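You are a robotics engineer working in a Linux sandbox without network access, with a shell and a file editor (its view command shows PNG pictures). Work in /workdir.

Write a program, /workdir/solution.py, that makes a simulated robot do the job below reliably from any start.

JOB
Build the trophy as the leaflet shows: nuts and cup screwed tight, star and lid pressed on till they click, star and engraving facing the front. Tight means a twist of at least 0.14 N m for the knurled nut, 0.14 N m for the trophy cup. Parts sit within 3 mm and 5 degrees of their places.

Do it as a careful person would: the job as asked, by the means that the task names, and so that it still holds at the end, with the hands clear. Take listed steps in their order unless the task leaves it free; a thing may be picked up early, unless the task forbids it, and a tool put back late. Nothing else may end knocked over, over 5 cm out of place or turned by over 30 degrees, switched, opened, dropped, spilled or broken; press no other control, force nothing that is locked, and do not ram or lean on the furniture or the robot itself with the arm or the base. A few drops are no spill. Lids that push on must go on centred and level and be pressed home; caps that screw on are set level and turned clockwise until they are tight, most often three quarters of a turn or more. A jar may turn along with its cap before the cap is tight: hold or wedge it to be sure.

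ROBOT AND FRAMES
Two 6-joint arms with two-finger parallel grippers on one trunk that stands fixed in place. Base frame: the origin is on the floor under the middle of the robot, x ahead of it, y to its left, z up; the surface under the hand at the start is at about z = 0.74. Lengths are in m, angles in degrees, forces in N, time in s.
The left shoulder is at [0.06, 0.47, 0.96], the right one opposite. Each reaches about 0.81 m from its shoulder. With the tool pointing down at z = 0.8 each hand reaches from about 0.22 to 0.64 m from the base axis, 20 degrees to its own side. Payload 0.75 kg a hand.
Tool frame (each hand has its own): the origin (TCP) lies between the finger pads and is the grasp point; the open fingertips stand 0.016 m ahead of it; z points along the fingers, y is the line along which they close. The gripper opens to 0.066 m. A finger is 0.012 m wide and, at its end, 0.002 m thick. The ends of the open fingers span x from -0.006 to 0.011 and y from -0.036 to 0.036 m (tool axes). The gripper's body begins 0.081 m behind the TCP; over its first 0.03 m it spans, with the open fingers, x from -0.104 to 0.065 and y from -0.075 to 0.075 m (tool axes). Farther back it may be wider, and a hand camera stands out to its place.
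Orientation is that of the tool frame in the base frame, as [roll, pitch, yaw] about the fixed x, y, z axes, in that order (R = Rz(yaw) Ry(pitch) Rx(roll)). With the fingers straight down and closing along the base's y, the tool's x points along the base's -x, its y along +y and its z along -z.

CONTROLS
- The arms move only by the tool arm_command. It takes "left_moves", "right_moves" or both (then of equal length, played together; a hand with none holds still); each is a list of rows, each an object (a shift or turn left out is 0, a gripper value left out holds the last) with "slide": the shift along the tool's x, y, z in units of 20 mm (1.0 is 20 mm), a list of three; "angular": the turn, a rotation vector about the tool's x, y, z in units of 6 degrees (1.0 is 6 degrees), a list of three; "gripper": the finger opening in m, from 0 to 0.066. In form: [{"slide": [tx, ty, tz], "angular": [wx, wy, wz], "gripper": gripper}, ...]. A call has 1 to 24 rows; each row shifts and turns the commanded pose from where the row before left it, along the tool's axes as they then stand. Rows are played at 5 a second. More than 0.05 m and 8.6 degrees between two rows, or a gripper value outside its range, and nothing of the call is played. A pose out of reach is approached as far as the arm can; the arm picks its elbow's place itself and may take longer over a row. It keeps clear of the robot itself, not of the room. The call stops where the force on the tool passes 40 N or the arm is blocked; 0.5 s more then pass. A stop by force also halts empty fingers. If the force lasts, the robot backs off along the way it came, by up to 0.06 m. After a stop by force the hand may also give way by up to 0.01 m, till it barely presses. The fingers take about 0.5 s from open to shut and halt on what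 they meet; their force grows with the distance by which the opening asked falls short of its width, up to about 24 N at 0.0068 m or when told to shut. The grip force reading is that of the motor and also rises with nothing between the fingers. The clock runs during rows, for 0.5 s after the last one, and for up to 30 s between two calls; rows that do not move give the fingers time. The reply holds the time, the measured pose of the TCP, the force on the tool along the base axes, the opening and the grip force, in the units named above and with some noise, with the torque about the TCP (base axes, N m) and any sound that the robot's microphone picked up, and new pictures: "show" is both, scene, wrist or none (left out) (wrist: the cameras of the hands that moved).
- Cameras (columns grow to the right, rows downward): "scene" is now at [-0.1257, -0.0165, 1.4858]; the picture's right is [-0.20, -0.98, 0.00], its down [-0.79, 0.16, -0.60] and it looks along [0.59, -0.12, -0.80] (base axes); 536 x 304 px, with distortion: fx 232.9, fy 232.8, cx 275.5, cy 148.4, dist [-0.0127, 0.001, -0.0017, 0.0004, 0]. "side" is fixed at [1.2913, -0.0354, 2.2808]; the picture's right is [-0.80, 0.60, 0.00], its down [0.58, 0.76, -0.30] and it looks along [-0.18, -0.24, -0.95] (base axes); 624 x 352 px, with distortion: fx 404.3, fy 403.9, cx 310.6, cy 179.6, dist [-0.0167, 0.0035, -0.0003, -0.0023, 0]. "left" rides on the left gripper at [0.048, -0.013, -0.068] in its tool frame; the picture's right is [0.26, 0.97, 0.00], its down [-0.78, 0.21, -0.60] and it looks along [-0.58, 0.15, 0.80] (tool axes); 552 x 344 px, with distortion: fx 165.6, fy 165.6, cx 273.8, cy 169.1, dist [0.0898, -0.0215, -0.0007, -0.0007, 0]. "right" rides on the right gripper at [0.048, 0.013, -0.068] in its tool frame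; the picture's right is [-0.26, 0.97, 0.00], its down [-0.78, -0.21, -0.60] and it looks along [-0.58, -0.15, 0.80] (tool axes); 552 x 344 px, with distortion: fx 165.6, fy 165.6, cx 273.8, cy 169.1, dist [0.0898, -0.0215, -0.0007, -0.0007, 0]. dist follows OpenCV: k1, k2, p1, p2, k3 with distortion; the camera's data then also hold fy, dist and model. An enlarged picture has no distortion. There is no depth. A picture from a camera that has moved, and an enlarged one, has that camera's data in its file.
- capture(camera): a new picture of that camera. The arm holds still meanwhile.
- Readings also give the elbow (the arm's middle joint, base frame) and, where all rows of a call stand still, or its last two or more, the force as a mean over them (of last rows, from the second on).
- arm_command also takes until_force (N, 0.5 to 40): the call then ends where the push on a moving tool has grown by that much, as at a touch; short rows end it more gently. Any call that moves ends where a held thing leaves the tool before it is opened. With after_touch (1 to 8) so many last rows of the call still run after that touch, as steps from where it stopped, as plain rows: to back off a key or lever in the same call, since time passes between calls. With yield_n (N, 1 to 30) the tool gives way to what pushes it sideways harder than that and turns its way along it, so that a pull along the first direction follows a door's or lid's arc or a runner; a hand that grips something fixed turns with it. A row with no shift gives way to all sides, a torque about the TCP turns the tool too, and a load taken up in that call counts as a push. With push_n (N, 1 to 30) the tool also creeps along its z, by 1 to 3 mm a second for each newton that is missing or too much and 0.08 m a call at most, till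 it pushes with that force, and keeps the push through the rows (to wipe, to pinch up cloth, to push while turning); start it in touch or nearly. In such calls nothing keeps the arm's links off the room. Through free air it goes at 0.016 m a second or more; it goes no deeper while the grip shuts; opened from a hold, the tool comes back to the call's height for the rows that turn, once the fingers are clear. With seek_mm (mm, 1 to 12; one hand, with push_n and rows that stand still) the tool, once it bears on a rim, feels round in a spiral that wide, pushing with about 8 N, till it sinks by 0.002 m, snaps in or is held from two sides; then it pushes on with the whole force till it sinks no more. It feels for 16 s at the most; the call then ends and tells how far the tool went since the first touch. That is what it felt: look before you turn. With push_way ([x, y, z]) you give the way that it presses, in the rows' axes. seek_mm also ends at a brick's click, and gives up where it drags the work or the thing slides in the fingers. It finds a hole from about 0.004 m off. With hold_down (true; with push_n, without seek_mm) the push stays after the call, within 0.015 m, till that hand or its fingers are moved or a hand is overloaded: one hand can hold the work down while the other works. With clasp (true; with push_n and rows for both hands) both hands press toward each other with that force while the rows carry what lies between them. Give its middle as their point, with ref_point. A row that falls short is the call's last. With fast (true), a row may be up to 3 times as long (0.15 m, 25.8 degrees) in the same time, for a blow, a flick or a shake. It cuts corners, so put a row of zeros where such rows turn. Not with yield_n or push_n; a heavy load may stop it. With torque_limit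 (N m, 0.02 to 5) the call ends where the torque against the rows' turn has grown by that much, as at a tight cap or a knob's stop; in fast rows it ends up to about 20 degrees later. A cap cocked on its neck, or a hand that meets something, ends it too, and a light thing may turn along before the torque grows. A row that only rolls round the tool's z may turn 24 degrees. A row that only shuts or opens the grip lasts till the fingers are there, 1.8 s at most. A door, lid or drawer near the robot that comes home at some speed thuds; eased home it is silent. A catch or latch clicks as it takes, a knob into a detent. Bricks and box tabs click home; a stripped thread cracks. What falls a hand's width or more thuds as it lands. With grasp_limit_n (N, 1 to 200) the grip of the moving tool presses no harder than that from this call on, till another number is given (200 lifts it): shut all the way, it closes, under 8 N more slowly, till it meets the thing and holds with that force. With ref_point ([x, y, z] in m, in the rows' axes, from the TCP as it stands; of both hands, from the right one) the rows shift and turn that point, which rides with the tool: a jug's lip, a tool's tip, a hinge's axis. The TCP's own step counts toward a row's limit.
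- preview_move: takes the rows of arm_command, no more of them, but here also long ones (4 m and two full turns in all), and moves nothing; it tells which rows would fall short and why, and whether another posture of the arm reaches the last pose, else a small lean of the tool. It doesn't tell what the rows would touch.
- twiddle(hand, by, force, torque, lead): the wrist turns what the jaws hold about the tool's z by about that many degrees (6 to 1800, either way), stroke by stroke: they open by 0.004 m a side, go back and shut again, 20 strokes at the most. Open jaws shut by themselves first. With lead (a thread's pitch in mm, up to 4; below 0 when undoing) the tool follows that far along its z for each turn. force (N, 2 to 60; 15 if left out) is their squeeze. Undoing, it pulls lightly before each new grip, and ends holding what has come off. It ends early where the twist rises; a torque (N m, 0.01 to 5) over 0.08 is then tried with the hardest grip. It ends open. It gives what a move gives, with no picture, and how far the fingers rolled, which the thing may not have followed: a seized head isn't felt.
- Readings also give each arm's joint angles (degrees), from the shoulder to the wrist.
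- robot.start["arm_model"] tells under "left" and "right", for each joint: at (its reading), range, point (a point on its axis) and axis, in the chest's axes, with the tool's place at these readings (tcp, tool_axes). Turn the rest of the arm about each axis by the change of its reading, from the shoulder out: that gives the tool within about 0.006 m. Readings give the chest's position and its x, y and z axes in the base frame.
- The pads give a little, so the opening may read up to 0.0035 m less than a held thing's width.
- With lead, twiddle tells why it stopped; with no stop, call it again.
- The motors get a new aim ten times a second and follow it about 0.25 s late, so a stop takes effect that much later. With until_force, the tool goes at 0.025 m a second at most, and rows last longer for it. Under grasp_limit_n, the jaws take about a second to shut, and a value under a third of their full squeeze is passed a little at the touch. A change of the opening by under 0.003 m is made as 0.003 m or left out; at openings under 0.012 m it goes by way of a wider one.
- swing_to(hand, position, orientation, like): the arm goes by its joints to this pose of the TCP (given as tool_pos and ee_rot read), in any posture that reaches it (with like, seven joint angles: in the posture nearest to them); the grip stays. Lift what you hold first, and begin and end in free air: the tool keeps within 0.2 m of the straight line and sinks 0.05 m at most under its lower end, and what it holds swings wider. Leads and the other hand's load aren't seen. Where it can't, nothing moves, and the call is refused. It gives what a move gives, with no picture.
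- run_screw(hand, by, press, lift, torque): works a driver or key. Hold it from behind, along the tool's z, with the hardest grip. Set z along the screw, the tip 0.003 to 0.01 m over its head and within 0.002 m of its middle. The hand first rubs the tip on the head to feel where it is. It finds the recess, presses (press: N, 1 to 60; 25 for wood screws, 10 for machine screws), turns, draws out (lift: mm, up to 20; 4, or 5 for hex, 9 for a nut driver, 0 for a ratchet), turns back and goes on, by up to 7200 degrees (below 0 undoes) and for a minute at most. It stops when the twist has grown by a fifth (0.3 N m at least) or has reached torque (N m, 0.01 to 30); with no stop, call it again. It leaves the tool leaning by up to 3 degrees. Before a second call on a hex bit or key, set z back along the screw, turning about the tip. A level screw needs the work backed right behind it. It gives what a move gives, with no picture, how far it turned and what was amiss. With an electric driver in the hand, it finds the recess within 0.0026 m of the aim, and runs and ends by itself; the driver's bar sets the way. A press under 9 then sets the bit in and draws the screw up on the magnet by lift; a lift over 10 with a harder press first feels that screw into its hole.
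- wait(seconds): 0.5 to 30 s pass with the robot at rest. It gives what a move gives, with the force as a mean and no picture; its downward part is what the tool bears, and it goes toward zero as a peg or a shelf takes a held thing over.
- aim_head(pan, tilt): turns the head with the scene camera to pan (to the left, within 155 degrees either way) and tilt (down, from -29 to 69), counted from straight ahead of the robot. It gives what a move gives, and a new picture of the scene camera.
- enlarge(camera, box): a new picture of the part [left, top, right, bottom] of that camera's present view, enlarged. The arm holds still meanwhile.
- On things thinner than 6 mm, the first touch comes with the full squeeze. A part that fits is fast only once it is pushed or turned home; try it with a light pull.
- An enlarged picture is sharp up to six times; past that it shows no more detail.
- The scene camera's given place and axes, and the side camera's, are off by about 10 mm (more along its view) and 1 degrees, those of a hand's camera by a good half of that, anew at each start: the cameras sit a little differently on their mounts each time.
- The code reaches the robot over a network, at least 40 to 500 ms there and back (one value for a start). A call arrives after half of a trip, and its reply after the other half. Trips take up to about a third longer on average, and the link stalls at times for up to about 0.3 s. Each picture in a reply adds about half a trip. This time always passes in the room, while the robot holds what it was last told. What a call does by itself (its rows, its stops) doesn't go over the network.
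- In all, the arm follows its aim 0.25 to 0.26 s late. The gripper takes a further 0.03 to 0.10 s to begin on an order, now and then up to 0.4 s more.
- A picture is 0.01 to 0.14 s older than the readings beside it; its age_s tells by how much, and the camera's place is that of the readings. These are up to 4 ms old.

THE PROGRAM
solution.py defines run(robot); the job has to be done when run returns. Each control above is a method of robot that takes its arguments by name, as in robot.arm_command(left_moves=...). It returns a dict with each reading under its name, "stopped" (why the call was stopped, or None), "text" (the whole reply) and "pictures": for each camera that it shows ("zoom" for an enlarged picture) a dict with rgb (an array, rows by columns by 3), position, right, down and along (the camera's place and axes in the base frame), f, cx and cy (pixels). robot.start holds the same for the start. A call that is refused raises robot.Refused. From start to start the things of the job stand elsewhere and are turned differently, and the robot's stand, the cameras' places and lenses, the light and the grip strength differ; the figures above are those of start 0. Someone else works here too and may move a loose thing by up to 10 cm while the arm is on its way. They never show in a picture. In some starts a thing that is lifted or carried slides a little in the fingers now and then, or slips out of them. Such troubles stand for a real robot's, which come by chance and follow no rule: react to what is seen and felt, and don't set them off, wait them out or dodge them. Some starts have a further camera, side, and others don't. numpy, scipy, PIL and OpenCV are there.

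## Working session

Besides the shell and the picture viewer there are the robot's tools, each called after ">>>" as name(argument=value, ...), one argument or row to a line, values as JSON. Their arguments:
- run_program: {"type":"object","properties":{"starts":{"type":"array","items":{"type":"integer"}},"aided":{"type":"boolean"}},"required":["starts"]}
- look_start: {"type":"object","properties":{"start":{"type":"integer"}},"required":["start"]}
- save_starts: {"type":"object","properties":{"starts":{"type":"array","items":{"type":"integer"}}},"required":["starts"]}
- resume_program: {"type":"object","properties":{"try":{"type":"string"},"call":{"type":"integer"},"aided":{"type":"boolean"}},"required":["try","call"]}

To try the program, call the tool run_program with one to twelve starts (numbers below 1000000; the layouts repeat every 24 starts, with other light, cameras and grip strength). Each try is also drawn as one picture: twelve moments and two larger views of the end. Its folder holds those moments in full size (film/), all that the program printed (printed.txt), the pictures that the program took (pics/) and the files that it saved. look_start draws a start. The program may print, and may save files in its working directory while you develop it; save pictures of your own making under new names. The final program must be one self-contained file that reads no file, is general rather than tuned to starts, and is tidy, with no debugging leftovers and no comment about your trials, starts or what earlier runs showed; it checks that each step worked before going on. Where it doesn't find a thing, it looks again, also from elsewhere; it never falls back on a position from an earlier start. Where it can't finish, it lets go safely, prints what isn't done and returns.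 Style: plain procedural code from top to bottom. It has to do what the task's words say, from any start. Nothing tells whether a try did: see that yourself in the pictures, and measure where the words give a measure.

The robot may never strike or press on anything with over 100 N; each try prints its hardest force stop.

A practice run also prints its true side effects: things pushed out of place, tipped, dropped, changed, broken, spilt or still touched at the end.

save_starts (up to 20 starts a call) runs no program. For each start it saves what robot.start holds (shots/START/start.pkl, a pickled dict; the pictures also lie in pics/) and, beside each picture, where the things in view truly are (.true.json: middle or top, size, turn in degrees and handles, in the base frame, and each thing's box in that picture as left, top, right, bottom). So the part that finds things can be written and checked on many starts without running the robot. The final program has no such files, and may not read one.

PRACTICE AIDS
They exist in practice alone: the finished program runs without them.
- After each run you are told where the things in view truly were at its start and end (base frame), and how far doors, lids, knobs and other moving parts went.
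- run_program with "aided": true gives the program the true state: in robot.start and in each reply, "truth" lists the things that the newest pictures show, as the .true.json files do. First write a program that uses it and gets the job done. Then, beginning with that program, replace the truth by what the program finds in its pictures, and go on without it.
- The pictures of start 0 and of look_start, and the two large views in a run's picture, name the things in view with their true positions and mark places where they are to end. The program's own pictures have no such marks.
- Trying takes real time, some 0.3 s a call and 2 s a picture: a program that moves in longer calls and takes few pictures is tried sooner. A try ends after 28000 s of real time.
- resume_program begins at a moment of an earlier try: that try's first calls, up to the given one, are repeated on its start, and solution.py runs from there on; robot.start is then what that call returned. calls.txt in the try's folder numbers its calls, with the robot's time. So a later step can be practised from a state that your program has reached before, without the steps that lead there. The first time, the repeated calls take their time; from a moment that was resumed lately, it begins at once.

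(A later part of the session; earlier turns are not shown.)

```bash
cd /workdir; ls; ls src dev runs shots; wc -l src/*
```

```text
dev
pics
runs
shots
solution.py
src
start0
dev:
dv.py
e1.py
e2.py
e3.py
e4.py
e5.py
explib.py
m1.py
m2.py
m3.py
m4.py
m4s.py
m5.py
m6.py
mont.py
rect.py
truth.py

runs:
002_start0
003_start0
004_start0
005_start0
006_start0
007_start0
007_start1
007_start2
007_start3
008_start2
008_start9
009_start11

shots:
0
1
10
11
12
13
14
15
16
17
18
19
2
3
4
5
6
7
8
9

src:
a_head.py
b_geom.py
c_models.py
d_vision.py
e_arm.py
   20 src/a_head.py
  212 src/b_geom.py
   78 src/c_models.py
  217 src/d_vision.py
   59 src/e_arm.py
  586 total
```

```bash
cd /workdir; cat src/a_head.py src/b_geom.py src/c_models.py
```

```text
"""Builds the trophy with two soft arms, steered by the head camera and the hand cameras.

The mat's printed grid is the ruler of the job: every picture is registered against it, which gives the true pose
of the camera and so of the hand. Parts are found and measured by fitting their outlines to the edges in pictures.
All poses are 4 x 4 matrices in the mat's frame, which is laid where the head camera sees the mat in the base frame.
"""
import cv2
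import numpy as np
from scipy.spatial import ConvexHull
from scipy.spatial.transform import Rotation

MM = 0.001
DEG = np.pi / 180
UP = np.array([0.0, 0.0, 1.0])
TABLE_Z = 0.740
MAT_Z = 0.752
MAT_HALF = np.array([0.265, 0.430])
GRID = 0.050


# ---------------------------------------------------------------- poses

def unit(v):
    v = np.asarray(v, float)
    return v / np.maximum(np.linalg.norm(v, axis=-1, keepdims=True), 1e-12)


def turn(rotvec):
    return Rotation.from_rotvec(np.array(rotvec, float)).as_matrix()


def rotvec(R):
    return Rotation.from_matrix(np.array(R, float)).as_rotvec()


def pose(position=(0, 0, 0), R=np.eye(3)):
    T = np.eye(4)
    T[:3, :3], T[:3, 3] = R, position
    return T


def inverse(T):
    return pose(-T[:3, :3].T @ T[:3, 3], T[:3, :3].T)


def apply(T, points):
    return np.asarray(points, float) @ T[:3, :3].T + T[:3, 3]


def shifted(T, shift):
    return pose(T[:3, 3] + shift, T[:3, :3])


def nudged(T, step, pivot):
    """T turned about the pivot by step[3:] and shifted by step[:3], both in world axes."""
    R = turn(step[3:])
    return pose(R @ (T[:3, 3] - pivot) + pivot + step[:3], R @ T[:3, :3])


def difference(A, B):
    """The shift and the turn, in world axes, that take pose B to pose A."""
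    return np.r_[A[:3, 3] - B[:3, 3], rotvec(A[:3, :3] @ B[:3, :3].T)]


def between(A, B, share):
    return nudged(A, share * difference(B, A), A[:3, 3])


def least_turn(a, b):
    """The smallest rotation that takes direction a to direction b."""
    axis = np.cross(a, b)
    angle = np.arctan2(np.linalg.norm(axis), np.dot(a, b))
    if np.linalg.norm(axis) < 1e-9:
        axis = np.cross(a, [0.6, 0.8, 0.1])
    return turn(unit(axis) * angle)


def tilt_of(T):
    return np.arccos(np.clip(T[2, 2], -1, 1))


def spread(shift, angle):
    """Covariance of a pose from its standard deviations (numbers, or one for each world axis)."""
    return np.diag(np.r_[np.ones(3) * shift, np.ones(3) * angle] ** 2)


# ---------------------------------------------------------------- solids
# A solid is a set of convex pieces (what it hides and what it can hit), samples of its edges (what pictures show
# of it) and points on its skin. An edge sample holds a point, a tangent, the normals of the two faces that meet
# there, and 1 where the edge is sharp. Sizes are given in millimetres.

def convex_piece(points):
    hull = ConvexHull(points)
    planes = hull.equations[np.unique(hull.equations.round(5), axis=0, return_index=True)[1]]
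    corners = points[hull.vertices]
    middle = (corners.min(0) + corners.max(0)) / 2
    return {'planes': planes, 'corners': corners, 'middle': middle,
            'radius': np.linalg.norm(corners - middle, axis=1).max()}


def along(a, b, step):
    count = max(1, int(round(np.linalg.norm(b - a) / step)))
    return a + (b - a) * ((np.arange(count) + 0.5) / count)[:, None]


def edge_rows(points, tangent, normal_a, normal_b, sharp):
    columns = [np.broadcast_to(c, points.shape) for c in (points, unit(tangent), normal_a, normal_b)]
    return np.hstack(columns + [np.full((len(points), 1), float(sharp))])


def lathe(profile, bores=(), at=(0, 0, 0), sides=72):
    """A turned solid from its (radius, height) outline, bottom to top; bores are circles on its end faces."""
    profile = np.array(profile, float) * MM
    outline = np.vstack([[0, profile[0, 1]], profile, [0, profile[-1, 1]]])
    slopes = unit(np.diff(outline, axis=0))
    normals = np.c_[slopes[:, 1], -slopes[:, 0]]
    angles = np.arange(sides) * 2 * np.pi / sides

    def ring(rz, a):
        return np.c_[rz[0] * np.cos(a), rz[0] * np.sin(a), np.full(len(a), rz[1])]

    edges, pieces, skin = [], [], []
    for k, corner in enumerate(profile):
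        some = angles[::1 if corner[0] > 8 * MM else 3]
        if np.linalg.det(normals[k:k + 2]) > 0:
            edges.append(edge_rows(ring(corner, some), ring((1, 0), some + np.pi / 2), ring(normals[k], some),
                                   ring(normals[k + 1], some), normals[k] @ normals[k + 1] < np.cos(40 * DEG)))
    for radius, height in np.array(bores, float).reshape(-1, 2) * MM:
        face = UP if height > profile[0, 1] else -UP
        edges.append(edge_rows(ring((radius, height), angles[::3]), ring((1, 0), angles[::3] + np.pi / 2),
                               face, face, True))
    for k in range(len(outline) - 1):
        low, high = outline[k], outline[k + 1]
        for rz in np.vstack([low, along(low, high, 5 * MM)]):
            skin.append(ring(rz, np.linspace(0, 2 * np.pi, int(2 * np.pi * rz[0] / (5 * MM)) + 2)[1:]))
        if high[1] - low[1] > 0.1 * MM:
            pieces.append(convex_piece(np.vstack([ring(low, angles[::3]), ring(high, angles[::3])])))
            for rz in along(low, high, 1.8 * MM):
                edges.append(edge_rows(ring(rz, angles), ring(high - low, angles),
                                       ring(normals[k], angles - np.pi / sides),
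                                       ring(normals[k], angles + np.pi / sides), False))
    return placed({'pieces': pieces, 'edges': np.vstack(edges), 'skin': np.vstack(skin)}, pose(np.array(at) * MM))


def prism(outline, low, high, step=2.5):
    """A prism along z over a counter-clockwise outline that is star-shaped about its middle."""
    outline, low, high, step = np.array(outline, float) * MM, low * MM, high * MM, step * MM
    middle = outline.mean(0)
    sides = unit(np.roll(outline, -1, 0) - outline)
    normals = np.c_[sides[:, 1], -sides[:, 0], np.zeros(len(sides))]
    convex = [np.cross(normals[k - 1], normals[k])[2] > 0 for k in range(len(outline))]

    def column(points):
        return np.array([[x, y, z] for x, y in points for z in (low, high)])

    edges, pieces, skin = [], [], [column(outline)]
    for k, corner in enumerate(outline):
        following = outline[(k + 1) % len(outline)]
        for z, face in ((low, -UP), (high, UP)):
            edges.append(edge_rows(along(np.r_[corner, z], np.r_[following, z], step), np.r_[sides[k], 0],
                                   face, normals[k], True))
        if convex[k]:
            edges.append(edge_rows(along(np.r_[corner, low], np.r_[corner, high], step), UP,
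                                   normals[k - 1], normals[k], True))
            pieces.append(convex_piece(column([middle, outline[k - 1], corner, following])))
        for rim in np.vstack([corner, along(corner, following, 2.5 * step)]):
            skin.append(along(np.r_[rim, low], np.r_[rim, high], 2.5 * step))
            skin.append(column(np.vstack([rim, along(rim, middle, 3 * step)])))
    if all(convex):
        pieces = [convex_piece(column(outline))]
    return {'pieces': pieces, 'edges': np.vstack(edges), 'skin': np.vstack(skin)}


def block(xs, ys, zs, step=2.5):
    return prism([(xs[0], ys[0]), (xs[1], ys[0]), (xs[1], ys[1]), (xs[0], ys[1])], zs[0], zs[1], step)


def placed(solid, T):
    R = T[:3, :3]
    edges = solid['edges'].copy()
    edges[:, :3] = apply(T, edges[:, :3])
    edges[:, 3:12] = (edges[:, 3:12].reshape(-1, 3) @ R.T).reshape(-1, 9)
    return {'pieces': [convex_piece(apply(T, p['corners'])) for p in solid['pieces']], 'edges': edges,
            'skin': apply(T, solid['skin'])}


def joined(*solids):
    whole = {'pieces': [p for s in solids for p in s['pieces']],
             'edges': np.vstack([s['edges'] for s in solids]), 'skin': np.vstack([s['skin'] for s in solids])}
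    corners = np.vstack([p['corners'] for p in whole['pieces']])
    whole['corners'] = corners[ConvexHull(corners).vertices]
    whole['middle'] = (corners.min(0) + corners.max(0)) / 2
    whole['radius'] = np.linalg.norm(corners - whole['middle'], axis=1).max()
    return whole


def hidden(points, eye, bodies, slack=0.4 * MM):
    """Which points lie behind one of the bodies, (solid, pose) pairs, as seen from the eye."""
    covered = np.zeros(len(points), bool)
    for solid, T in bodies:
        back = inverse(T)
        start = apply(back, eye)
        rays = apply(back, points) - start
        lengths = np.linalg.norm(rays, axis=1)
        rays = rays / lengths[:, None]
        for piece in solid['pieces']:
            to_middle = piece['middle'] - start
            reach = rays @ to_middle
            close = np.flatnonzero((to_middle @ to_middle - reach ** 2 < (piece['radius'] - min(slack, 0)) ** 2)
                                   & (lengths > reach - piece['radius']) & ~covered)
            if len(close):
                outside = piece['planes'][:, :3] @ start + piece['planes'][:, 3] + slack
                rate = rays[close] @ piece['planes'][:, :3].T
                crossing = -outside / np.where(np.abs(rate) < 1e-9, 1e-9, rate)
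                enter = np.where(rate <= -1e-9, crossing, 0).max(1).clip(0)
                leave = np.where(rate > -1e-9, crossing, np.inf).min(1)
                covered[close] = enter < np.minimum(leave, lengths[close])
    return covered


def depth_outside(solid, points):
    """About how far each point, given in the solid's frame, lies outside the solid (negative inside)."""
    gaps = np.full(len(points), 1.0)
    for piece in solid['pieces']:
        rough = np.linalg.norm(points - piece['middle'], axis=1) - piece['radius']
        close = rough < 30 * MM
        rough[close] = np.maximum(rough[close], (points[close] @ piece['planes'][:, :3].T
                                                 + piece['planes'][:, 3]).max(1, initial=-1))
        gaps = np.minimum(gaps, rough)
    return gaps


# ---------------------------------------------------------------- the parts and the hand

def star_solid():
    radii = np.tile([21.0, 9.0], 5)
    angles = np.pi / 2 + np.arange(10) * np.pi / 5
    flat = prism(np.c_[radii * np.cos(angles), 40 + radii * np.sin(angles)], -4, 4, 1.5)
    facing_x = pose(R=np.array([[0, 0, 1], [1, 0, 0], [0, 1, 0]]))
    return joined(lathe([(12.5, 0), (12.5, 12), (2.5, 12), (2.5, 30)], [(4.2, 0)]), placed(flat, facing_x))


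def rod(x, y, low, high):
    return lathe([(3, low), (3, high)], at=(x, y, 0), sides=24)


SOLIDS = {
    'base': joined(block((-55, 55), (-85, 85), (0, 22)), block((-45, -31), (-45, 45), (22, 30)),
                   rod(15, -55, 22, 137), rod(15, 55, 22, 137), rod(15, 0, 22, 30)),
    'deck': joined(block((-26, 26), (-78, 78), (0, 14)), rod(0, 0, 14, 78)),
    'plate': joined(block((-2, 2), (-40, 40), (0, 32), 2.0)),
    'star': star_solid(),
    'foot': joined(lathe([(23, 0), (23, 6), (17, 9.5), (8, 12)], [(3.5, 12), (5, 0)])),
    'tall column': joined(lathe([(16.6, 0), (16.6, 70)], [(5, 0), (5, 70)])),
    'short column': joined(lathe([(12.7, 0), (12.7, 32)], [(5, 0), (5, 32)])),
    'nut': joined(lathe([(11.7, 0), (11.7, 13)], [(3.7, 0), (3.7, 13)])),
    'riser': joined(lathe([(18, 0), (18, 5), (14, 14)], [(3.5, 14), (5, 0)])),
    'collar': joined(lathe([(19, 0), (19, 8)], [(5, 0), (5, 8)])),
    'cup': joined(lathe([(16, 0), (6, 18), (6, 22), (20, 30), (27, 46), (27, 66)], [(23.5, 66), (4, 0)])),
    'lid': joined(lathe([(23, 0), (23, 5), (28, 5), (28, 8), (3.5, 17), (3.5, 22), (8, 26), (8, 32), (3.5, 39)])),
}


def hull_solid(*clouds):
    pieces = [convex_piece(np.array(c, float) * MM) for c in clouds]
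    return joined({'pieces': pieces, 'edges': np.zeros((0, 13)), 'skin': np.vstack([p['corners'] for p in pieces])})


def slab(section, half):
    return [(x, y, z) for x, z in section for y in (-half, half)]


def finger_solid(side):
    """One finger in the tool's frame, with the inner face of its tip on the plane y = 0."""
    sections = ((16, -2, 9, 0, 2), (-36, -19, 19, 4, 25), (-50, -27, 27, 5, 28), (-59, -27, 27, 5.5, 28),
                (-76, -19, 19, 5.5, 28))
    rings = [[(x, side * y, z) for x in (x0, x1) for y in (y0, y1)] for z, x0, x1, y0, y1 in sections]
    return hull_solid(rings[0] + rings[1], rings[1] + rings[2] + rings[3] + rings[4])


def hand_body(side):
    """Rail, drive, wrist, the housing on the back and the hand camera, which sits off to one side."""
    camera = [(x, side * 14 + y, z) for x, z in ((39, -80), (52, -66), (65, -80), (52, -94)) for y in (-14, 14)]
    return hull_solid(slab([(-23, -75), (21, -75), (21, -106), (-23, -106)], 76),
                      slab([(-39, -83), (31, -98), (31, -106), (28, -200), (-28, -200), (-39, -132)], 30),
                      slab([(-114, -115), (-103, -91), (-60, -109), (-38, -110), (-38, -132), (-73, -135)], 25),
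                      camera, slab([(20, -80), (45, -78), (45, -90), (20, -92)], 20))


FINGERS = {side: finger_solid(side) for side in (1, -1)}
SIDE = {'left': 1, 'right': -1}
HAND_BODY = {hand: hand_body(-side) for hand, side in SIDE.items()}
OPEN = 0.066


def fingers_at(tool, opening):
    return [(FINGERS[side], tool @ pose([0, side * opening / 2, 0])) for side in (1, -1)]


def finger_rows(opening):
    """The straight edges of the fingertips that the hand camera sees, in the tool's frame."""
    lines = np.array([[(-1.9, 0, 16), (8.7, 0, 16)], [(-1.9, 0, 16), (-13.6, 2.8, -20)],
                      [(8.7, 0, 16), (15.2, 16.6, -20)]]) * MM
    rows = []
    for side in (1, -1):
        for a, b in (lines + [0, opening / 2, 0]) * [1, side, 1]:
            rows += [np.r_[p, unit(b - a), 0] for p in along(a, b, MM)[1:-1]]
    return np.array(rows)
```

```bash
cd /workdir; cat src/d_vision.py src/e_arm.py; cat dev/dv.py dev/truth.py dev/e5.py
```

```text
# ---------------------------------------------------------------- pictures

def make_view(picture):
    """A picture without distortion, with its camera's pose and the layers that the fits work on."""
    rgb = np.ascontiguousarray(picture['rgb'])
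    f, centre = picture['f'], np.array([picture['cx'], picture['cy']])
    if picture.get('dist') is not None:
        given = np.array([[f, 0, centre[0]], [0, picture.get('fy', f), centre[1]], [0, 0, 1]])
        wanted = np.array([[f, 0, centre[0]], [0, f, centre[1]], [0, 0, 1]])
        maps = cv2.initUndistortRectifyMap(given, np.array(picture['dist'], float), None, wanted,
                                           rgb.shape[1::-1], cv2.CV_32FC1)
        rgb = cv2.remap(rgb, *maps, cv2.INTER_LINEAR, borderMode=cv2.BORDER_REPLICATE)
    axes = turn(rotvec(np.array([picture['right'], picture['down'], picture['along']]).T))
    logs = np.log(cv2.GaussianBlur(rgb.astype(np.float32), (0, 0), 0.6) + 14)
    colour = np.dstack([0.7 * logs.mean(2), logs[..., 0] - logs[..., 1], logs[..., 1] - logs[..., 2]])
    smooth = cv2.GaussianBlur(colour, (0, 0), 1.5)
    red = ((smooth[..., 1] > 0.3) & (smooth[..., 2] < 0.42 * smooth[..., 1]) & (smooth[..., 2] > -0.2))
    inner = cv2.erode(red.astype(np.uint8), np.ones((7, 7), np.uint8))
    lines = cv2.GaussianBlur(logs[..., 1], (0, 0), 0.6) - cv2.GaussianBlur(logs[..., 1], (0, 0), 3.0)
    return {'T': pose(picture['position'], axes), 'f': f, 'centre': centre, 'size': np.array(rgb.shape[1::-1]),
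            'rgb': rgb, 'colour': colour, 'red': red, 'lines': lines.clip(-0.05, 0.05) * inner, 'screens': []}


def project(view, points):
    local = (np.asarray(points) - view['T'][:3, 3]) @ view['T'][:3, :3]
    return view['centre'] + view['f'] * local[..., :2] / np.maximum(local[..., 2:], 1e-3)


def on_plane(view, pixels, z):
    """Where the rays through the pixels meet the level plane at height z."""
    pixels = np.asarray(pixels, float)
    rays = np.concatenate([(pixels - view['centre']) / view['f'], np.ones_like(pixels[..., :1])], -1)
    rays = rays @ view['T'][:3, :3].T
    return view['T'][:3, 3] + rays * (z - view['T'][2, 3]) / np.minimum(rays[..., 2:], -1e-3)


def inside(view, pixels, border=2):
    return np.all((pixels >= border) & (pixels <= view['size'] - 1 - border), axis=-1)


def sample(layer, pixels):
    flat = pixels.reshape(-1, 2).astype(np.float32).clip(-9999, 9999)
    padded = np.zeros((-(-len(flat) // 1024) * 1024 or 1024, 2), np.float32)
    padded[:len(flat)] = flat
    values = cv2.remap(layer, padded.reshape(-1, 1024, 2), None, cv2.INTER_LINEAR, borderMode=cv2.BORDER_REPLICATE)
    return values.reshape((-1,) + layer.shape[2:])[:len(flat)].reshape(pixels.shape[:-1] + layer.shape[2:])


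def visible_edges(view, solid, T, others=()):
    """The solid's outline and sharp edges in this view, as rows of point, tangent and kind, in its own frame.

    The kind is 1 on the outline, whose tangents run so that the solid lies to their right, and 0 inside it."""
    edges, eye = solid['edges'], apply(inverse(T), view['T'][:3, 3])
    sight = eye - edges[:, :3]
    front_a, front_b = (edges[:, 6:9] * sight).sum(1) > 0, (edges[:, 9:12] * sight).sum(1) > 0
    outline = front_a != front_b
    chosen = outline | (front_a & (edges[:, 12] > 0))
    edges, sight, outline = edges[chosen], sight[chosen], outline[chosen]
    outward = np.sign((np.cross(sight, edges[:, 3:6]) * (edges[:, 6:9] + edges[:, 9:12])).sum(1) + 1e-12)
    rows = np.c_[edges[:, :3], edges[:, 3:6] * outward[:, None], outline]
    rows = rows[inside(view, project(view, apply(T, rows[:, :3])))]
    points = apply(T, rows[:, :3])
    keep = ~hidden(points, view['T'][:3, 3], [(solid, T)] + list(others))
    keep &= ~hidden(points, view['T'][:3, 3], view['screens'], -1.0 * MM)
    return rows[keep]


def edge_frames(view, rows, T):
    """Pixels and unit normals of edge rows; on an outline the normals point outward."""
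    pixels = project(view, apply(T, rows[:, :3]))
    tangents = unit(project(view, apply(T, rows[:, :3] + rows[:, 3:6] * 0.2 * MM)) - pixels)
    return pixels, np.c_[tangents[:, 1], -tangents[:, 0]]


def profiles(view, rows, T, reach):
    """How strongly the picture shows each row's edge (or grid line, kind 2) at offsets along its normal."""
    pixels, normals = edge_frames(view, rows, T)
    offsets = np.arange(-reach - 1, reach + 1.01, 0.5)
    across = normals[:, None, None] * offsets[None, None, :, None]
    strength = np.zeros((len(rows), len(offsets)))
    line = rows[:, 6] == 2
    if line.any():
        span = rows[line, None, :3] + rows[line, None, 3:6] * np.linspace(-11, 11, 14)[:, None] * MM
        strength[line] = sample(view['lines'], project(view, apply(T, span))[:, :, None] + across[line]).mean(1) / 0.012
    if not line.all():
        tangents = np.c_[-normals[:, 1], normals[:, 0]]
        span = pixels[:, None] + tangents[:, None] * np.array([-1.6, 0, 1.6])[:, None]
        colours = sample(view['colour'], span[~line, :, None] + across[~line]).mean(1)
        strength[~line, 1:-1] = np.linalg.norm(colours[:, 2:] - colours[:, :-2], axis=2) / 0.07
    return pixels, normals, offsets, strength


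def find_edges(view, rows, T, reach, count=3):
    """For each row the strongest edges near it: their places along the normal and weights from 0 to 1."""
    pixels, normals, offsets, s = profiles(view, rows, T, reach)
    left, middle, right = s[:, 1:-3], s[:, 2:-2], s[:, 3:-1]
    peaks = np.where((middle > left) & (middle >= right) & (middle > 0.3), middle, 0)
    best = np.argsort(-peaks, axis=1)[:, :count]
    left, middle, right, peaks = (np.take_along_axis(a, best, 1) for a in (left, middle, right, peaks))
    places = offsets[2:-2][best] + 0.25 * (right - left) / np.maximum(2 * middle - left - right, 1e-6) * (peaks > 0)
    weights = np.minimum(peaks, 1) ** 2 * np.minimum(1, 2.5 * peaks / np.maximum(peaks[:, :1], 1e-6))
    return normals, places + (pixels * normals).sum(1)[:, None], weights


def fit_pose(views, rows_of, start, covariance, pivot=None, reaches=(8, 4, 2), guess=None):
    """Moves a body until its edges, rows_of(view, pose), lie on those of the views.

    The covariance, about the pivot, holds it near the start. Gives the pose, its covariance, the share of the
    edges that the pictures confirm, their number, and how unlikely the move was."""
    pivot = start[:3, 3] if pivot is None else pivot
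    own_pivot, prior = apply(inverse(start), pivot), np.linalg.inv(covariance)
    T = start if guess is None else guess
    for reach in reaches:
        found = [(v, rows) + find_edges(v, rows, T, reach) for v in views for rows in [rows_of(v, T)] if len(rows)]
        for scale in np.geomspace(max(reach / 2, 0.8), max(reach / 6, 0.6), 4):
            centre = apply(T, own_pivot)
            away = np.r_[centre - pivot, rotvec(T[:3, :3] @ start[:3, :3].T)]
            normal, pull, confirmed, total = prior.copy(), -prior @ away, 0.0, 0
            for view, rows, normals, places, weights in found:
                points = apply(T, rows[:, :3])
                pixels = project(view, points)
                misses = places - (pixels * normals).sum(1)[:, None]
                liking = weights / (1 + (misses / scale) ** 2) ** 2
                pick = liking.argmax(1)[:, None]
                miss, weight = np.take_along_axis(misses, pick, 1)[:, 0], liking.max(1)
                depth = (points - view['T'][:3, 3]) @ view['T'][:3, 2]
                slope = np.c_[normals * view['f'], -((pixels - view['centre']) * normals).sum(1)] / depth[:, None]
                slope = slope @ view['T'][:3, :3].T
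                jacobian = np.c_[slope, np.cross(points - centre, slope)]
                weight = weight * np.where(rows[:, 6] == 2, 2.0, 0.5) / scale ** 2
                normal += jacobian.T @ (jacobian * weight[:, None])
                pull += jacobian.T @ (miss * weight)
                confirmed += (weights * np.exp(-0.5 * (misses / 1.0) ** 2)).max(1).sum()
                total += len(rows)
            T = nudged(T, np.linalg.solve(normal, pull), centre)
    return {'T': T, 'covariance': np.linalg.inv(normal), 'share': confirmed / max(total, 1), 'count': total,
            'surprise': away @ prior @ away}


def search_pose(views, rows_of, start, covariance, pivot=None, tries=1500, keep=5):
    """Like fit_pose, from the most promising of many poses drawn from the covariance."""
    pivot = start[:3, 3] if pivot is None else pivot
    draws = np.random.default_rng(0).standard_normal((tries, 6)) * np.linspace(0, 1, tries)[:, None] ** 0.3 * 1.3
    steps = draws @ np.linalg.cholesky(covariance).T
    turns = turn(steps[:, 3:])
    scores, reach = np.zeros(tries), 4
    for view in views:
        rows = rows_of(view, start)
        rows = rows[::len(rows) // 250 + 1]
        if len(rows):
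            points = np.einsum('kij,nj->kni', turns, apply(start, rows[:, :3]) - pivot) + pivot + steps[:, None, :3]
            pixels, normals = edge_frames(view, rows, start)
            moves = ((project(view, points) - pixels) * normals).sum(2)
            widest = int(np.clip(np.percentile(np.abs(moves), 95), 4, 90))
            blur = np.clip(widest / 10, 1, 4)
            reach = max(reach, int(2.5 * blur))
            strength = cv2.dilate(profiles(view, rows, start, widest)[3].clip(0, 1.5) ** 2, np.ones((1, 3)))
            strength = cv2.GaussianBlur(strength, (2 * int(6 * blur) + 1, 1), 2 * blur)
            columns = np.round(2 * (moves + widest + 1)).astype(int).clip(0, strength.shape[1] - 1)
            scores += strength[np.arange(len(rows)), columns].sum(1)
    fits, tried = [], []
    for k in np.r_[0, np.argsort(-scores)[:60]]:
        if len(fits) <= keep and all(np.linalg.norm(draws[k] - draws[j]) > 0.8 for j in tried):
            tried.append(k)
            guess = nudged(start, steps[k], pivot)
            fits.append(fit_pose(views, rows_of, start, covariance, pivot, (reach, reach // 2 + 1, 3), guess))
    most = max(fit['count'] for fit in fits)
    best = max(fits, key=lambda fit: fit['share'] * (fit['count'] / max(most, 1)) ** 0.5 - 0.003 * fit['surprise'])
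    return fit_pose(views, rows_of, start, covariance, pivot, (3, 2), best['T'])


def mat_rows():
    """The mat's grid lines, in pieces of 25 mm, and the rim of its top, about the middle of the top."""
    rows = []
    for axis in (0, 1):
        run, side = np.eye(3)[axis], np.eye(3)[1 - axis]
        length, width = np.floor(MAT_HALF / GRID)[[axis, 1 - axis]] * GRID
        for offset in np.arange(-width, width + MM, GRID):
            rows += [np.r_[p, run, 2] for p in along(side * offset - run * length, side * offset + run * length, 0.025)]
        for sign in (-1, 1):
            middle = side * sign * MAT_HALF[1 - axis]
            rows += [np.r_[p, run, 0] for p in along(middle - run * MAT_HALF[axis], middle + run * MAT_HALF[axis], 0.008)]
    return np.array(rows)


MAT_ROWS = mat_rows()


def landmarks(view, mat, bodies, steady):
    """Rows, in world axes, of the mat and of the steady bodies, as far as none of the bodies hides them."""
    eye = view['T'][:3, 3]
    rows = np.c_[apply(mat, MAT_ROWS[:, :3]), MAT_ROWS[:, 3:6] @ mat[:3, :3].T, MAT_ROWS[:, 6]]
    sight = rows[:, :3] - eye
    rows = rows[inside(view, project(view, rows[:, :3]), 4) & (sight @ view['T'][:3, 2] > 0.02)
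                & (unit(sight)[:, 2] < -0.2) & ((np.linalg.norm(sight, axis=1) < view['f'] / 600) | (rows[:, 6] < 2))]
    rows = [rows[~hidden(rows[:, :3], eye, bodies + view['screens'], -2 * MM)]]
    for solid, T in steady:
        own = visible_edges(view, solid, T, [b for b in bodies if b[1] is not T])
        rows.append(np.c_[apply(T, own[:, :3]), own[:, 3:6] @ T[:3, :3].T, own[:, 6]])
    return np.vstack(rows)


def register(views, mat, bodies, steady, covariance, pivot, tries=1500):
    """Corrects the camera pose that the views share by the mat and the steady bodies; gives the fit."""
    def rows_of(view, world):
        return landmarks(dict(view, T=inverse(world) @ view['T'],
                              screens=[(s, inverse(world) @ T) for s, T in view['screens']]), mat, bodies, steady)

    fit = search_pose(views, rows_of, np.eye(4), covariance, pivot, tries, 1 + tries // 400)
    fit['correction'] = inverse(fit['T'])
    return fit


def corrected(view, correction):
    return dict(view, T=correction @ view['T'], screens=[(s, correction @ T) for s, T in view['screens']])


# ---------------------------------------------------------------- the arm's geometry
# Joints are counted so that both arms are alike: swing, shoulder, elbow, forearm roll, wrist, tool roll.

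def arm_geometry(start, hand):
    model = start['arm_model'][hand]
    points, used = np.array(model['point']), [0, 1, 3, 4, 5, 6]
    signs = np.array([-1, 1, 1, -1, 1, -1]) if hand == 'left' else np.ones(6)
    upper = points[3] - points[1]
    return {'hand': hand, 'shoulder': points[1] + np.array(start['chest position']), 'signs': signs,
            'upper': np.linalg.norm(upper), 'fore': np.linalg.norm(points[5] - points[3]),
            'tool': np.linalg.norm(np.array(model['tcp']) - points[5]),
            'crook': np.arcsin(upper[:2] @ unit(points[5, :2] - points[1, :2]) / np.linalg.norm(upper))
            - model['at'][1] * DEG,
            'limits': np.sort(np.array(model['range'])[used] * signs[:, None] * DEG, axis=1)}


def spin(axis, angles):
    c, s, R = np.cos(angles), np.sin(angles), np.zeros(np.shape(angles) + (3, 3))
    i, j = (axis + 1) % 3, (axis + 2) % 3
    R[..., axis, axis], R[..., i, i], R[..., j, j], R[..., i, j], R[..., j, i] = 1, c, c, -s, s
    return R


def forward(arm, q):
    """The tool's pose at these joint angles, and a point on each joint's axis with the axis."""
    swung = spin(2, q[0])
    elbow = arm['shoulder'] + swung @ spin(1, q[1] + arm['crook']) @ UP * arm['upper']
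    forearm = swung @ spin(1, q[1] + q[2]) @ spin(2, q[3])
    wrist = elbow + forearm[:, 2] * arm['fore']
    R = forearm @ spin(1, q[4]) @ spin(2, q[5])
    points = np.array([arm['shoulder'], arm['shoulder'], elbow, wrist, wrist, wrist])
    axes = np.array([UP, swung[:, 1], swung[:, 1], forearm[:, 2], forearm[:, 1], R[:, 2]])
    return pose(wrist + R[:, 2] * arm['tool'], R), points, axes


def solve_joints(arm, tools, flipped=False):
    """Joint angles for tool poses, elbow up, and by how much each wrist lies inside the arm's full stretch."""
    R = tools[..., :3, :3]
    wrist = tools[..., :3, 3] - R[..., :, 2] * arm['tool'] - arm['shoulder']
    swing, out = np.arctan2(wrist[..., 1], wrist[..., 0]), np.hypot(wrist[..., 0], wrist[..., 1])
    a, b, c = arm['upper'], arm['fore'], np.linalg.norm(wrist, axis=-1)
    bend = np.arccos(np.clip((c * c - a * a - b * b) / (2 * a * b), -1, 1))
    upper = np.arctan2(out, wrist[..., 2]) - np.arctan2(b * np.sin(bend), a + b * np.cos(bend))
    rest = np.swapaxes(spin(2, swing) @ spin(1, upper + bend), -1, -2) @ R
    way = -1 if flipped else 1
    joints = [swing, upper - arm['crook'], bend + arm['crook'], np.arctan2(way * rest[..., 1, 2], way * rest[..., 0, 2]),
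              way * np.arccos(rest[..., 2, 2].clip(-1, 1)), np.arctan2(way * rest[..., 2, 1], -way * rest[..., 2, 0])]
    return np.stack(joints, -1), a + b - c


def read_tool(reading, hand):
    angles = np.array(reading[hand + '_ee_rot'], float)
    return pose(reading[hand + '_tool_pos'], Rotation.from_euler('xyz', angles, degrees=True).as_matrix())


def read_joints(arm, reading):
    return np.array(reading[arm['hand'] + '_joint angles'])[[0, 1, 3, 4, 5, 6]] * arm['signs'] * DEG


import sys, json, glob, pickle, time, os
sys.path.insert(0,'/workdir/dev')
for _f in sorted(glob.glob('/workdir/src/*.py')): exec(compile(open(_f).read(),_f,'exec'))
np.set_printoptions(precision=2, suppress=True, linewidth=170)
def loadpic(f):
    d=json.load(open(f.replace('.png','.json')))
    d={k:(np.array(v) if isinstance(v,list) else v) for k,v in d.items()}
    d['rgb']=cv2.imread(f)[:,:,::-1].copy(); return d
def draw(view,items,scale=2,text=None):
    im=cv2.resize(view['rgb'],None,fx=scale,fy=scale,interpolation=cv2.INTER_CUBIC)
    for rows,T,col in items:
        if len(rows)==0: continue
        for u in project(view,apply(T,rows[:,:3])):
            cv2.circle(im,tuple(int(x) for x in ((u+.5)*scale-.5)*16),16 if scale>1.2 else 10,col,-1,cv2.LINE_AA,4)
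    if text: cv2.putText(im,text,(4,16),0,.5,(0,255,0),1,cv2.LINE_AA)
    return im
def sheet(ims,cols=2,out='/tmp/m.png'):
    h=max(i.shape[0] for i in ims); w=max(i.shape[1] for i in ims); r=-(-len(ims)//cols)
    M=np.zeros((h*r,w*cols,3),'u1')
    for k,i in enumerate(ims): M[k//cols*h:k//cols*h+i.shape[0],k%cols*w:k%cols*w+i.shape[1]]=i
    cv2.imwrite(out,M[:,:,::-1])
def d6(A,B):
    d=difference(A,B); return np.r_[d[:3]*1000,d[3:]/DEG]
NAMES={'wide column foot':'foot','tall column':'tall column','upper deck':'deck','small riser':'riser','short column':'short column','flat collar':'collar','engraved plate':'plate','knurled nut':'nut','star ornament':'star','trophy cup':'cup','trophy lid':'lid','trophy base':'base'}
def tool_of(r,h): return pose(r[h+'_tool_pos'],Rotation.from_euler('xyz',r[h+'_ee_rot'],degrees=True).as_matrix())
import json,glob
def things(s):
    th={}
    for f in glob.glob(f'/workdir/shots/{s}/pics/*.true.json'):
        for t in json.load(open(f))['things']:
            k=(t['name'],tuple(t['centre']))
            if k not in th: th[k]=t
    return [th[k] for k in sorted(th)]
import pickle
np.set_printoptions(precision=2, suppress=True, linewidth=170)
def lean_pose(P,az,th):
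    return pose(P,spin(2,az*DEG)@spin(1,-th*DEG)@np.diag([-1.,1,-1]))
def run(robot):
    S={'r':robot.start}; arms={h:arm_geometry(robot.start,h) for h in SIDE}; cmd={h:read_tool(robot.start,h) for h in SIDE}
    out={'start':{k:v for k,v in robot.start.items() if k!='pictures'},'views':[],'fing':[],'dith':[]}
    def play(h,poses,**kw):
        rows=[]
        for T in poses:
            d=inverse(cmd[h])@T; cmd[h]=T
            rows.append({'slide':list(d[:3,3]/0.02),'angular':list(rotvec(d[:3,:3])/DEG/6)})
        while rows:
            S['r']=robot.arm_command(**{h+'_moves':rows[:24]},**(kw if len(rows)<=24 else {})); rows=rows[24:]
            if S['r']['stopped']: print(S['r']['stopped'])
        return S['r']
    def line(h,T):
        d=difference(T,cmd[h]); n=int(max(np.linalg.norm(d[:3])/0.03,np.linalg.norm(d[3:])/DEG/8))+1
        return [between(cmd[h],T,(i+1)/n) for i in range(n)]
    def dither(h,T,amp,hold,n):
        q=solve_joints(arms[h],T)[0]; o=[]
        for i in range(n):
            o+=[forward(arms[h],q+amp*(1-i/n)*(-1)**i)[0]]*hold
        return o+[T]
    rng=np.random.default_rng(1)
    play('left',line('left',lean_pose([0.28,0.52,1.05],0,0)))
    h='right'
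    for T in (lean_pose([0.55,-0.1,0.97],35,30),lean_pose([0.42,-0.3,0.88],25,5)):
        play(h,line(h,T)); q=solve_joints(arms[h],T)[0]
        for name,amp,hold,n in (('plain',0,1,0),('a.5',.5,1,16),('a1',1,1,16),('a.5h2',.5,2,10),('a1h2',1,2,10)):
            E=[]
            for k in range(4):
                sg=rng.choice([-1,1],6) if k%2==0 else -sg
                A=forward(arms[h],q+sg*1.5*DEG)[0]
                r=play(h,line(h,A)+[A]*2+[between(A,T,x) for x in (.33,.66,1)]) if not n else (play(h,line(h,A)+[A]*2+[between(A,T,x) for x in (.33,.66,1)]),play(h,dither(h,T,amp*DEG*np.array([1,-1,1.5,1,1,1]),hold,n)))[1]
                dq=(read_joints(arms[h],r)-q)/DEG
                print(name,sg,'dq',dq.round(1),'d',(difference(read_tool(r,h),T)[:3]*1000).round(1),r[h+'_ft_force'])
    b=np.array([0.51,-0.015])
    for h,s in (('right',-1),('left',1)):
        for i in range(12):
            while 1:
                P=np.array([rng.uniform(b[0]-0.13,b[0]+0.05),b[1]+s*rng.uniform(0.0,0.2),rng.uniform(0.94,0.97)])
                d=b-P[:2]; az=np.degrees(np.arctan2(d[1],d[0]))+rng.uniform(-25,25); T=lean_pose(P,az,rng.uniform(-25,20))
                q,sp=solve_joints(arms[h],T)
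                if sp>0.008 and abs(az)<110 and abs(q[5])<2.6 and abs(q[3])<2 and q[4]<2: break
            play(h,line(h,T)); r=play(h,[T]*2)
            z=robot.enlarge(camera=h,box=[122,20,430,212])['pictures']['zoom']
            out['views'].append((h,{k:v for k,v in r.items() if k!='pictures'},None,z))
        play(h,line(h,lean_pose([0.5,b[1]+s*0.2,0.95],-s*30,-5)))
        for g in (0.066,0.05,0.035,0.02):
            r=robot.arm_command(**{h+'_moves':[{'gripper':g}]*5})
            z=robot.enlarge(camera=h,box=[174,115,378,242])['pictures']['zoom']
            out['fing'].append((h,{k:v for k,v in r.items() if k!='pictures'},None,z)); print(g,r[h+'_grip_width'])
        play(h,line(h,lean_pose([0.28,s*0.52,1.05],0,0)))
    pickle.dump(out,open('log.pkl','wb'))
```

```bash
cd /workdir; cat dev/mont.py; ls runs/005_start0/pics | head -80; ls runs/004_start0/pics runs/003_start0/pics runs/002_start0/pics runs/006_start0/pics| head -120; ls start0/pics; ls pics
```

```text
import sys
from PIL import Image, ImageDraw
def mont(files,out,cols=2,scale=1.0,rot=0):
    ims=[Image.open(f).convert('RGB') for f in files]
    if rot: ims=[i.rotate(rot,expand=True) for i in ims]
    ims=[i.resize((int(i.width*scale),int(i.height*scale)),Image.LANCZOS) for i in ims]
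    w=max(i.width for i in ims);h=max(i.height for i in ims)
    rows=(len(ims)+cols-1)//cols
    M=Image.new('RGB',(w*cols,h*rows))
    for k,i in enumerate(ims):
        ImageDraw.Draw(i).text((3,3),files[k].split('/')[-1],fill=(0,255,0))
        M.paste(i,((k%cols)*w,(k//cols)*h))
    M.save(out)
if __name__=='__main__':
    import argparse
    a=argparse.ArgumentParser();a.add_argument('f',nargs='+');a.add_argument('-o',default='/tmp/m.png');a.add_argument('-c',type=int,default=2);a.add_argument('-s',type=float,default=1);a.add_argument('-r',type=int,default=0)
    a=a.parse_args();mont(a.f,a.o,a.c,a.s,a.r)
000_left.json
000_left.png
000_right.json
000_right.png
000_scene.json
000_scene.png
000_side.json
000_side.png
005_right.json
005_right.png
006_zoom.json
006_zoom.png
009_right.json
009_right.png
011_zoom.json
011_zoom.png
014_right.json
014_right.png
016_zoom.json
016_zoom.png
019_right.json
019_right.png
021_zoom.json
021_zoom.png
024_right.json
024_right.png
026_zoom.json
026_zoom.png
029_right.json
029_right.png
031_zoom.json
031_zoom.png
034_right.json
034_right.png
035_zoom.json
035_zoom.png
039_right.json
039_right.png
040_zoom.json
040_zoom.png
044_right.json
044_right.png
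046_zoom.json
046_zoom.png
052_left.json
052_left.png
054_zoom.json
054_zoom.png
057_left.json
057_left.png
059_zoom.json
059_zoom.png
062_left.json
062_left.png
064_zoom.json
064_zoom.png
067_left.json
067_left.png
069_zoom.json
069_zoom.png
072_left.json
072_left.png
073_zoom.json
073_zoom.png
runs/002_start0/pics:
000_left.json
000_left.png
000_right.json
000_right.png
000_scene.json
000_scene.png
000_side.json
000_side.png
001_scene.json
001_scene.png
002_zoom.json
002_zoom.png
003_zoom.json
003_zoom.png

runs/003_start0/pics:
000_left.json
000_left.png
000_right.json
000_right.png
000_scene.json
000_scene.png
000_side.json
000_side.png
002_scene.json
002_scene.png
003_zoom.json
003_zoom.png
004_zoom.json
004_zoom.png
005_zoom.json
005_zoom.png
006_zoom.json
006_zoom.png
007_zoom.json
007_zoom.png
008_zoom.json
008_zoom.png
009_zoom.json
009_zoom.png

runs/004_start0/pics:
000_left.json
000_left.png
000_right.json
000_right.png
000_scene.json
000_scene.png
000_side.json
000_side.png
052_scene.json
052_scene.png
054_zoom.json
054_zoom.png
056_zoom.json
056_zoom.png
059_zoom.json
059_zoom.png
061_zoom.json
061_zoom.png
065_zoom.json
065_zoom.png
068_zoom.json
068_zoom.png

runs/006_start0/pics:
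000_left.json
000_left.png
000_right.json
000_right.png
000_scene.json
000_scene.png
000_side.json
000_side.png
002_scene.json
002_scene.png
007_right.json
007_right.png
008_zoom.json
008_zoom.png
011_right.json
011_right.png
012_zoom.json
012_zoom.png
014_right.json
014_right.png
016_zoom.json
016_zoom.png
018_right.json
018_right.png
019_zoom.json
019_zoom.png
022_right.json
022_right.png
023_zoom.json
023_zoom.png
025_right.json
025_right.png
026_zoom.json
026_zoom.png
029_right.json
029_right.png
030_zoom.json
030_zoom.png
032_right.json
032_right.png
034_zoom.json
034_zoom.png
000_left.json
000_left.png
000_right.json
000_right.png
000_scene.json
000_scene.png
000_side.json
000_side.png
```

View /workdir/start0/pics/000_scene.png

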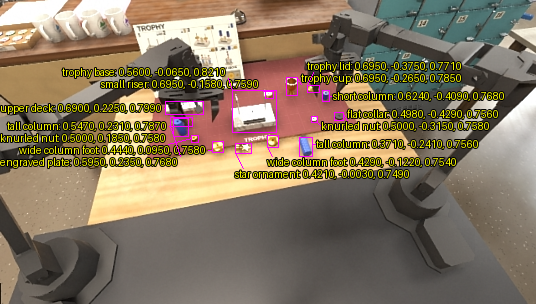

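```bash
cd /workdir; python dev/mont.py runs/003_start0/pics/00[3-9]_zoom.png runs/002_start0/pics/003_zoom.png -c 2 -s 1.5 -o /tmp/a.png; python dev/mont.py runs/005_start0/pics/*zoom.png -c 3 -o /tmp/b.png
```

```text
(no output)
```

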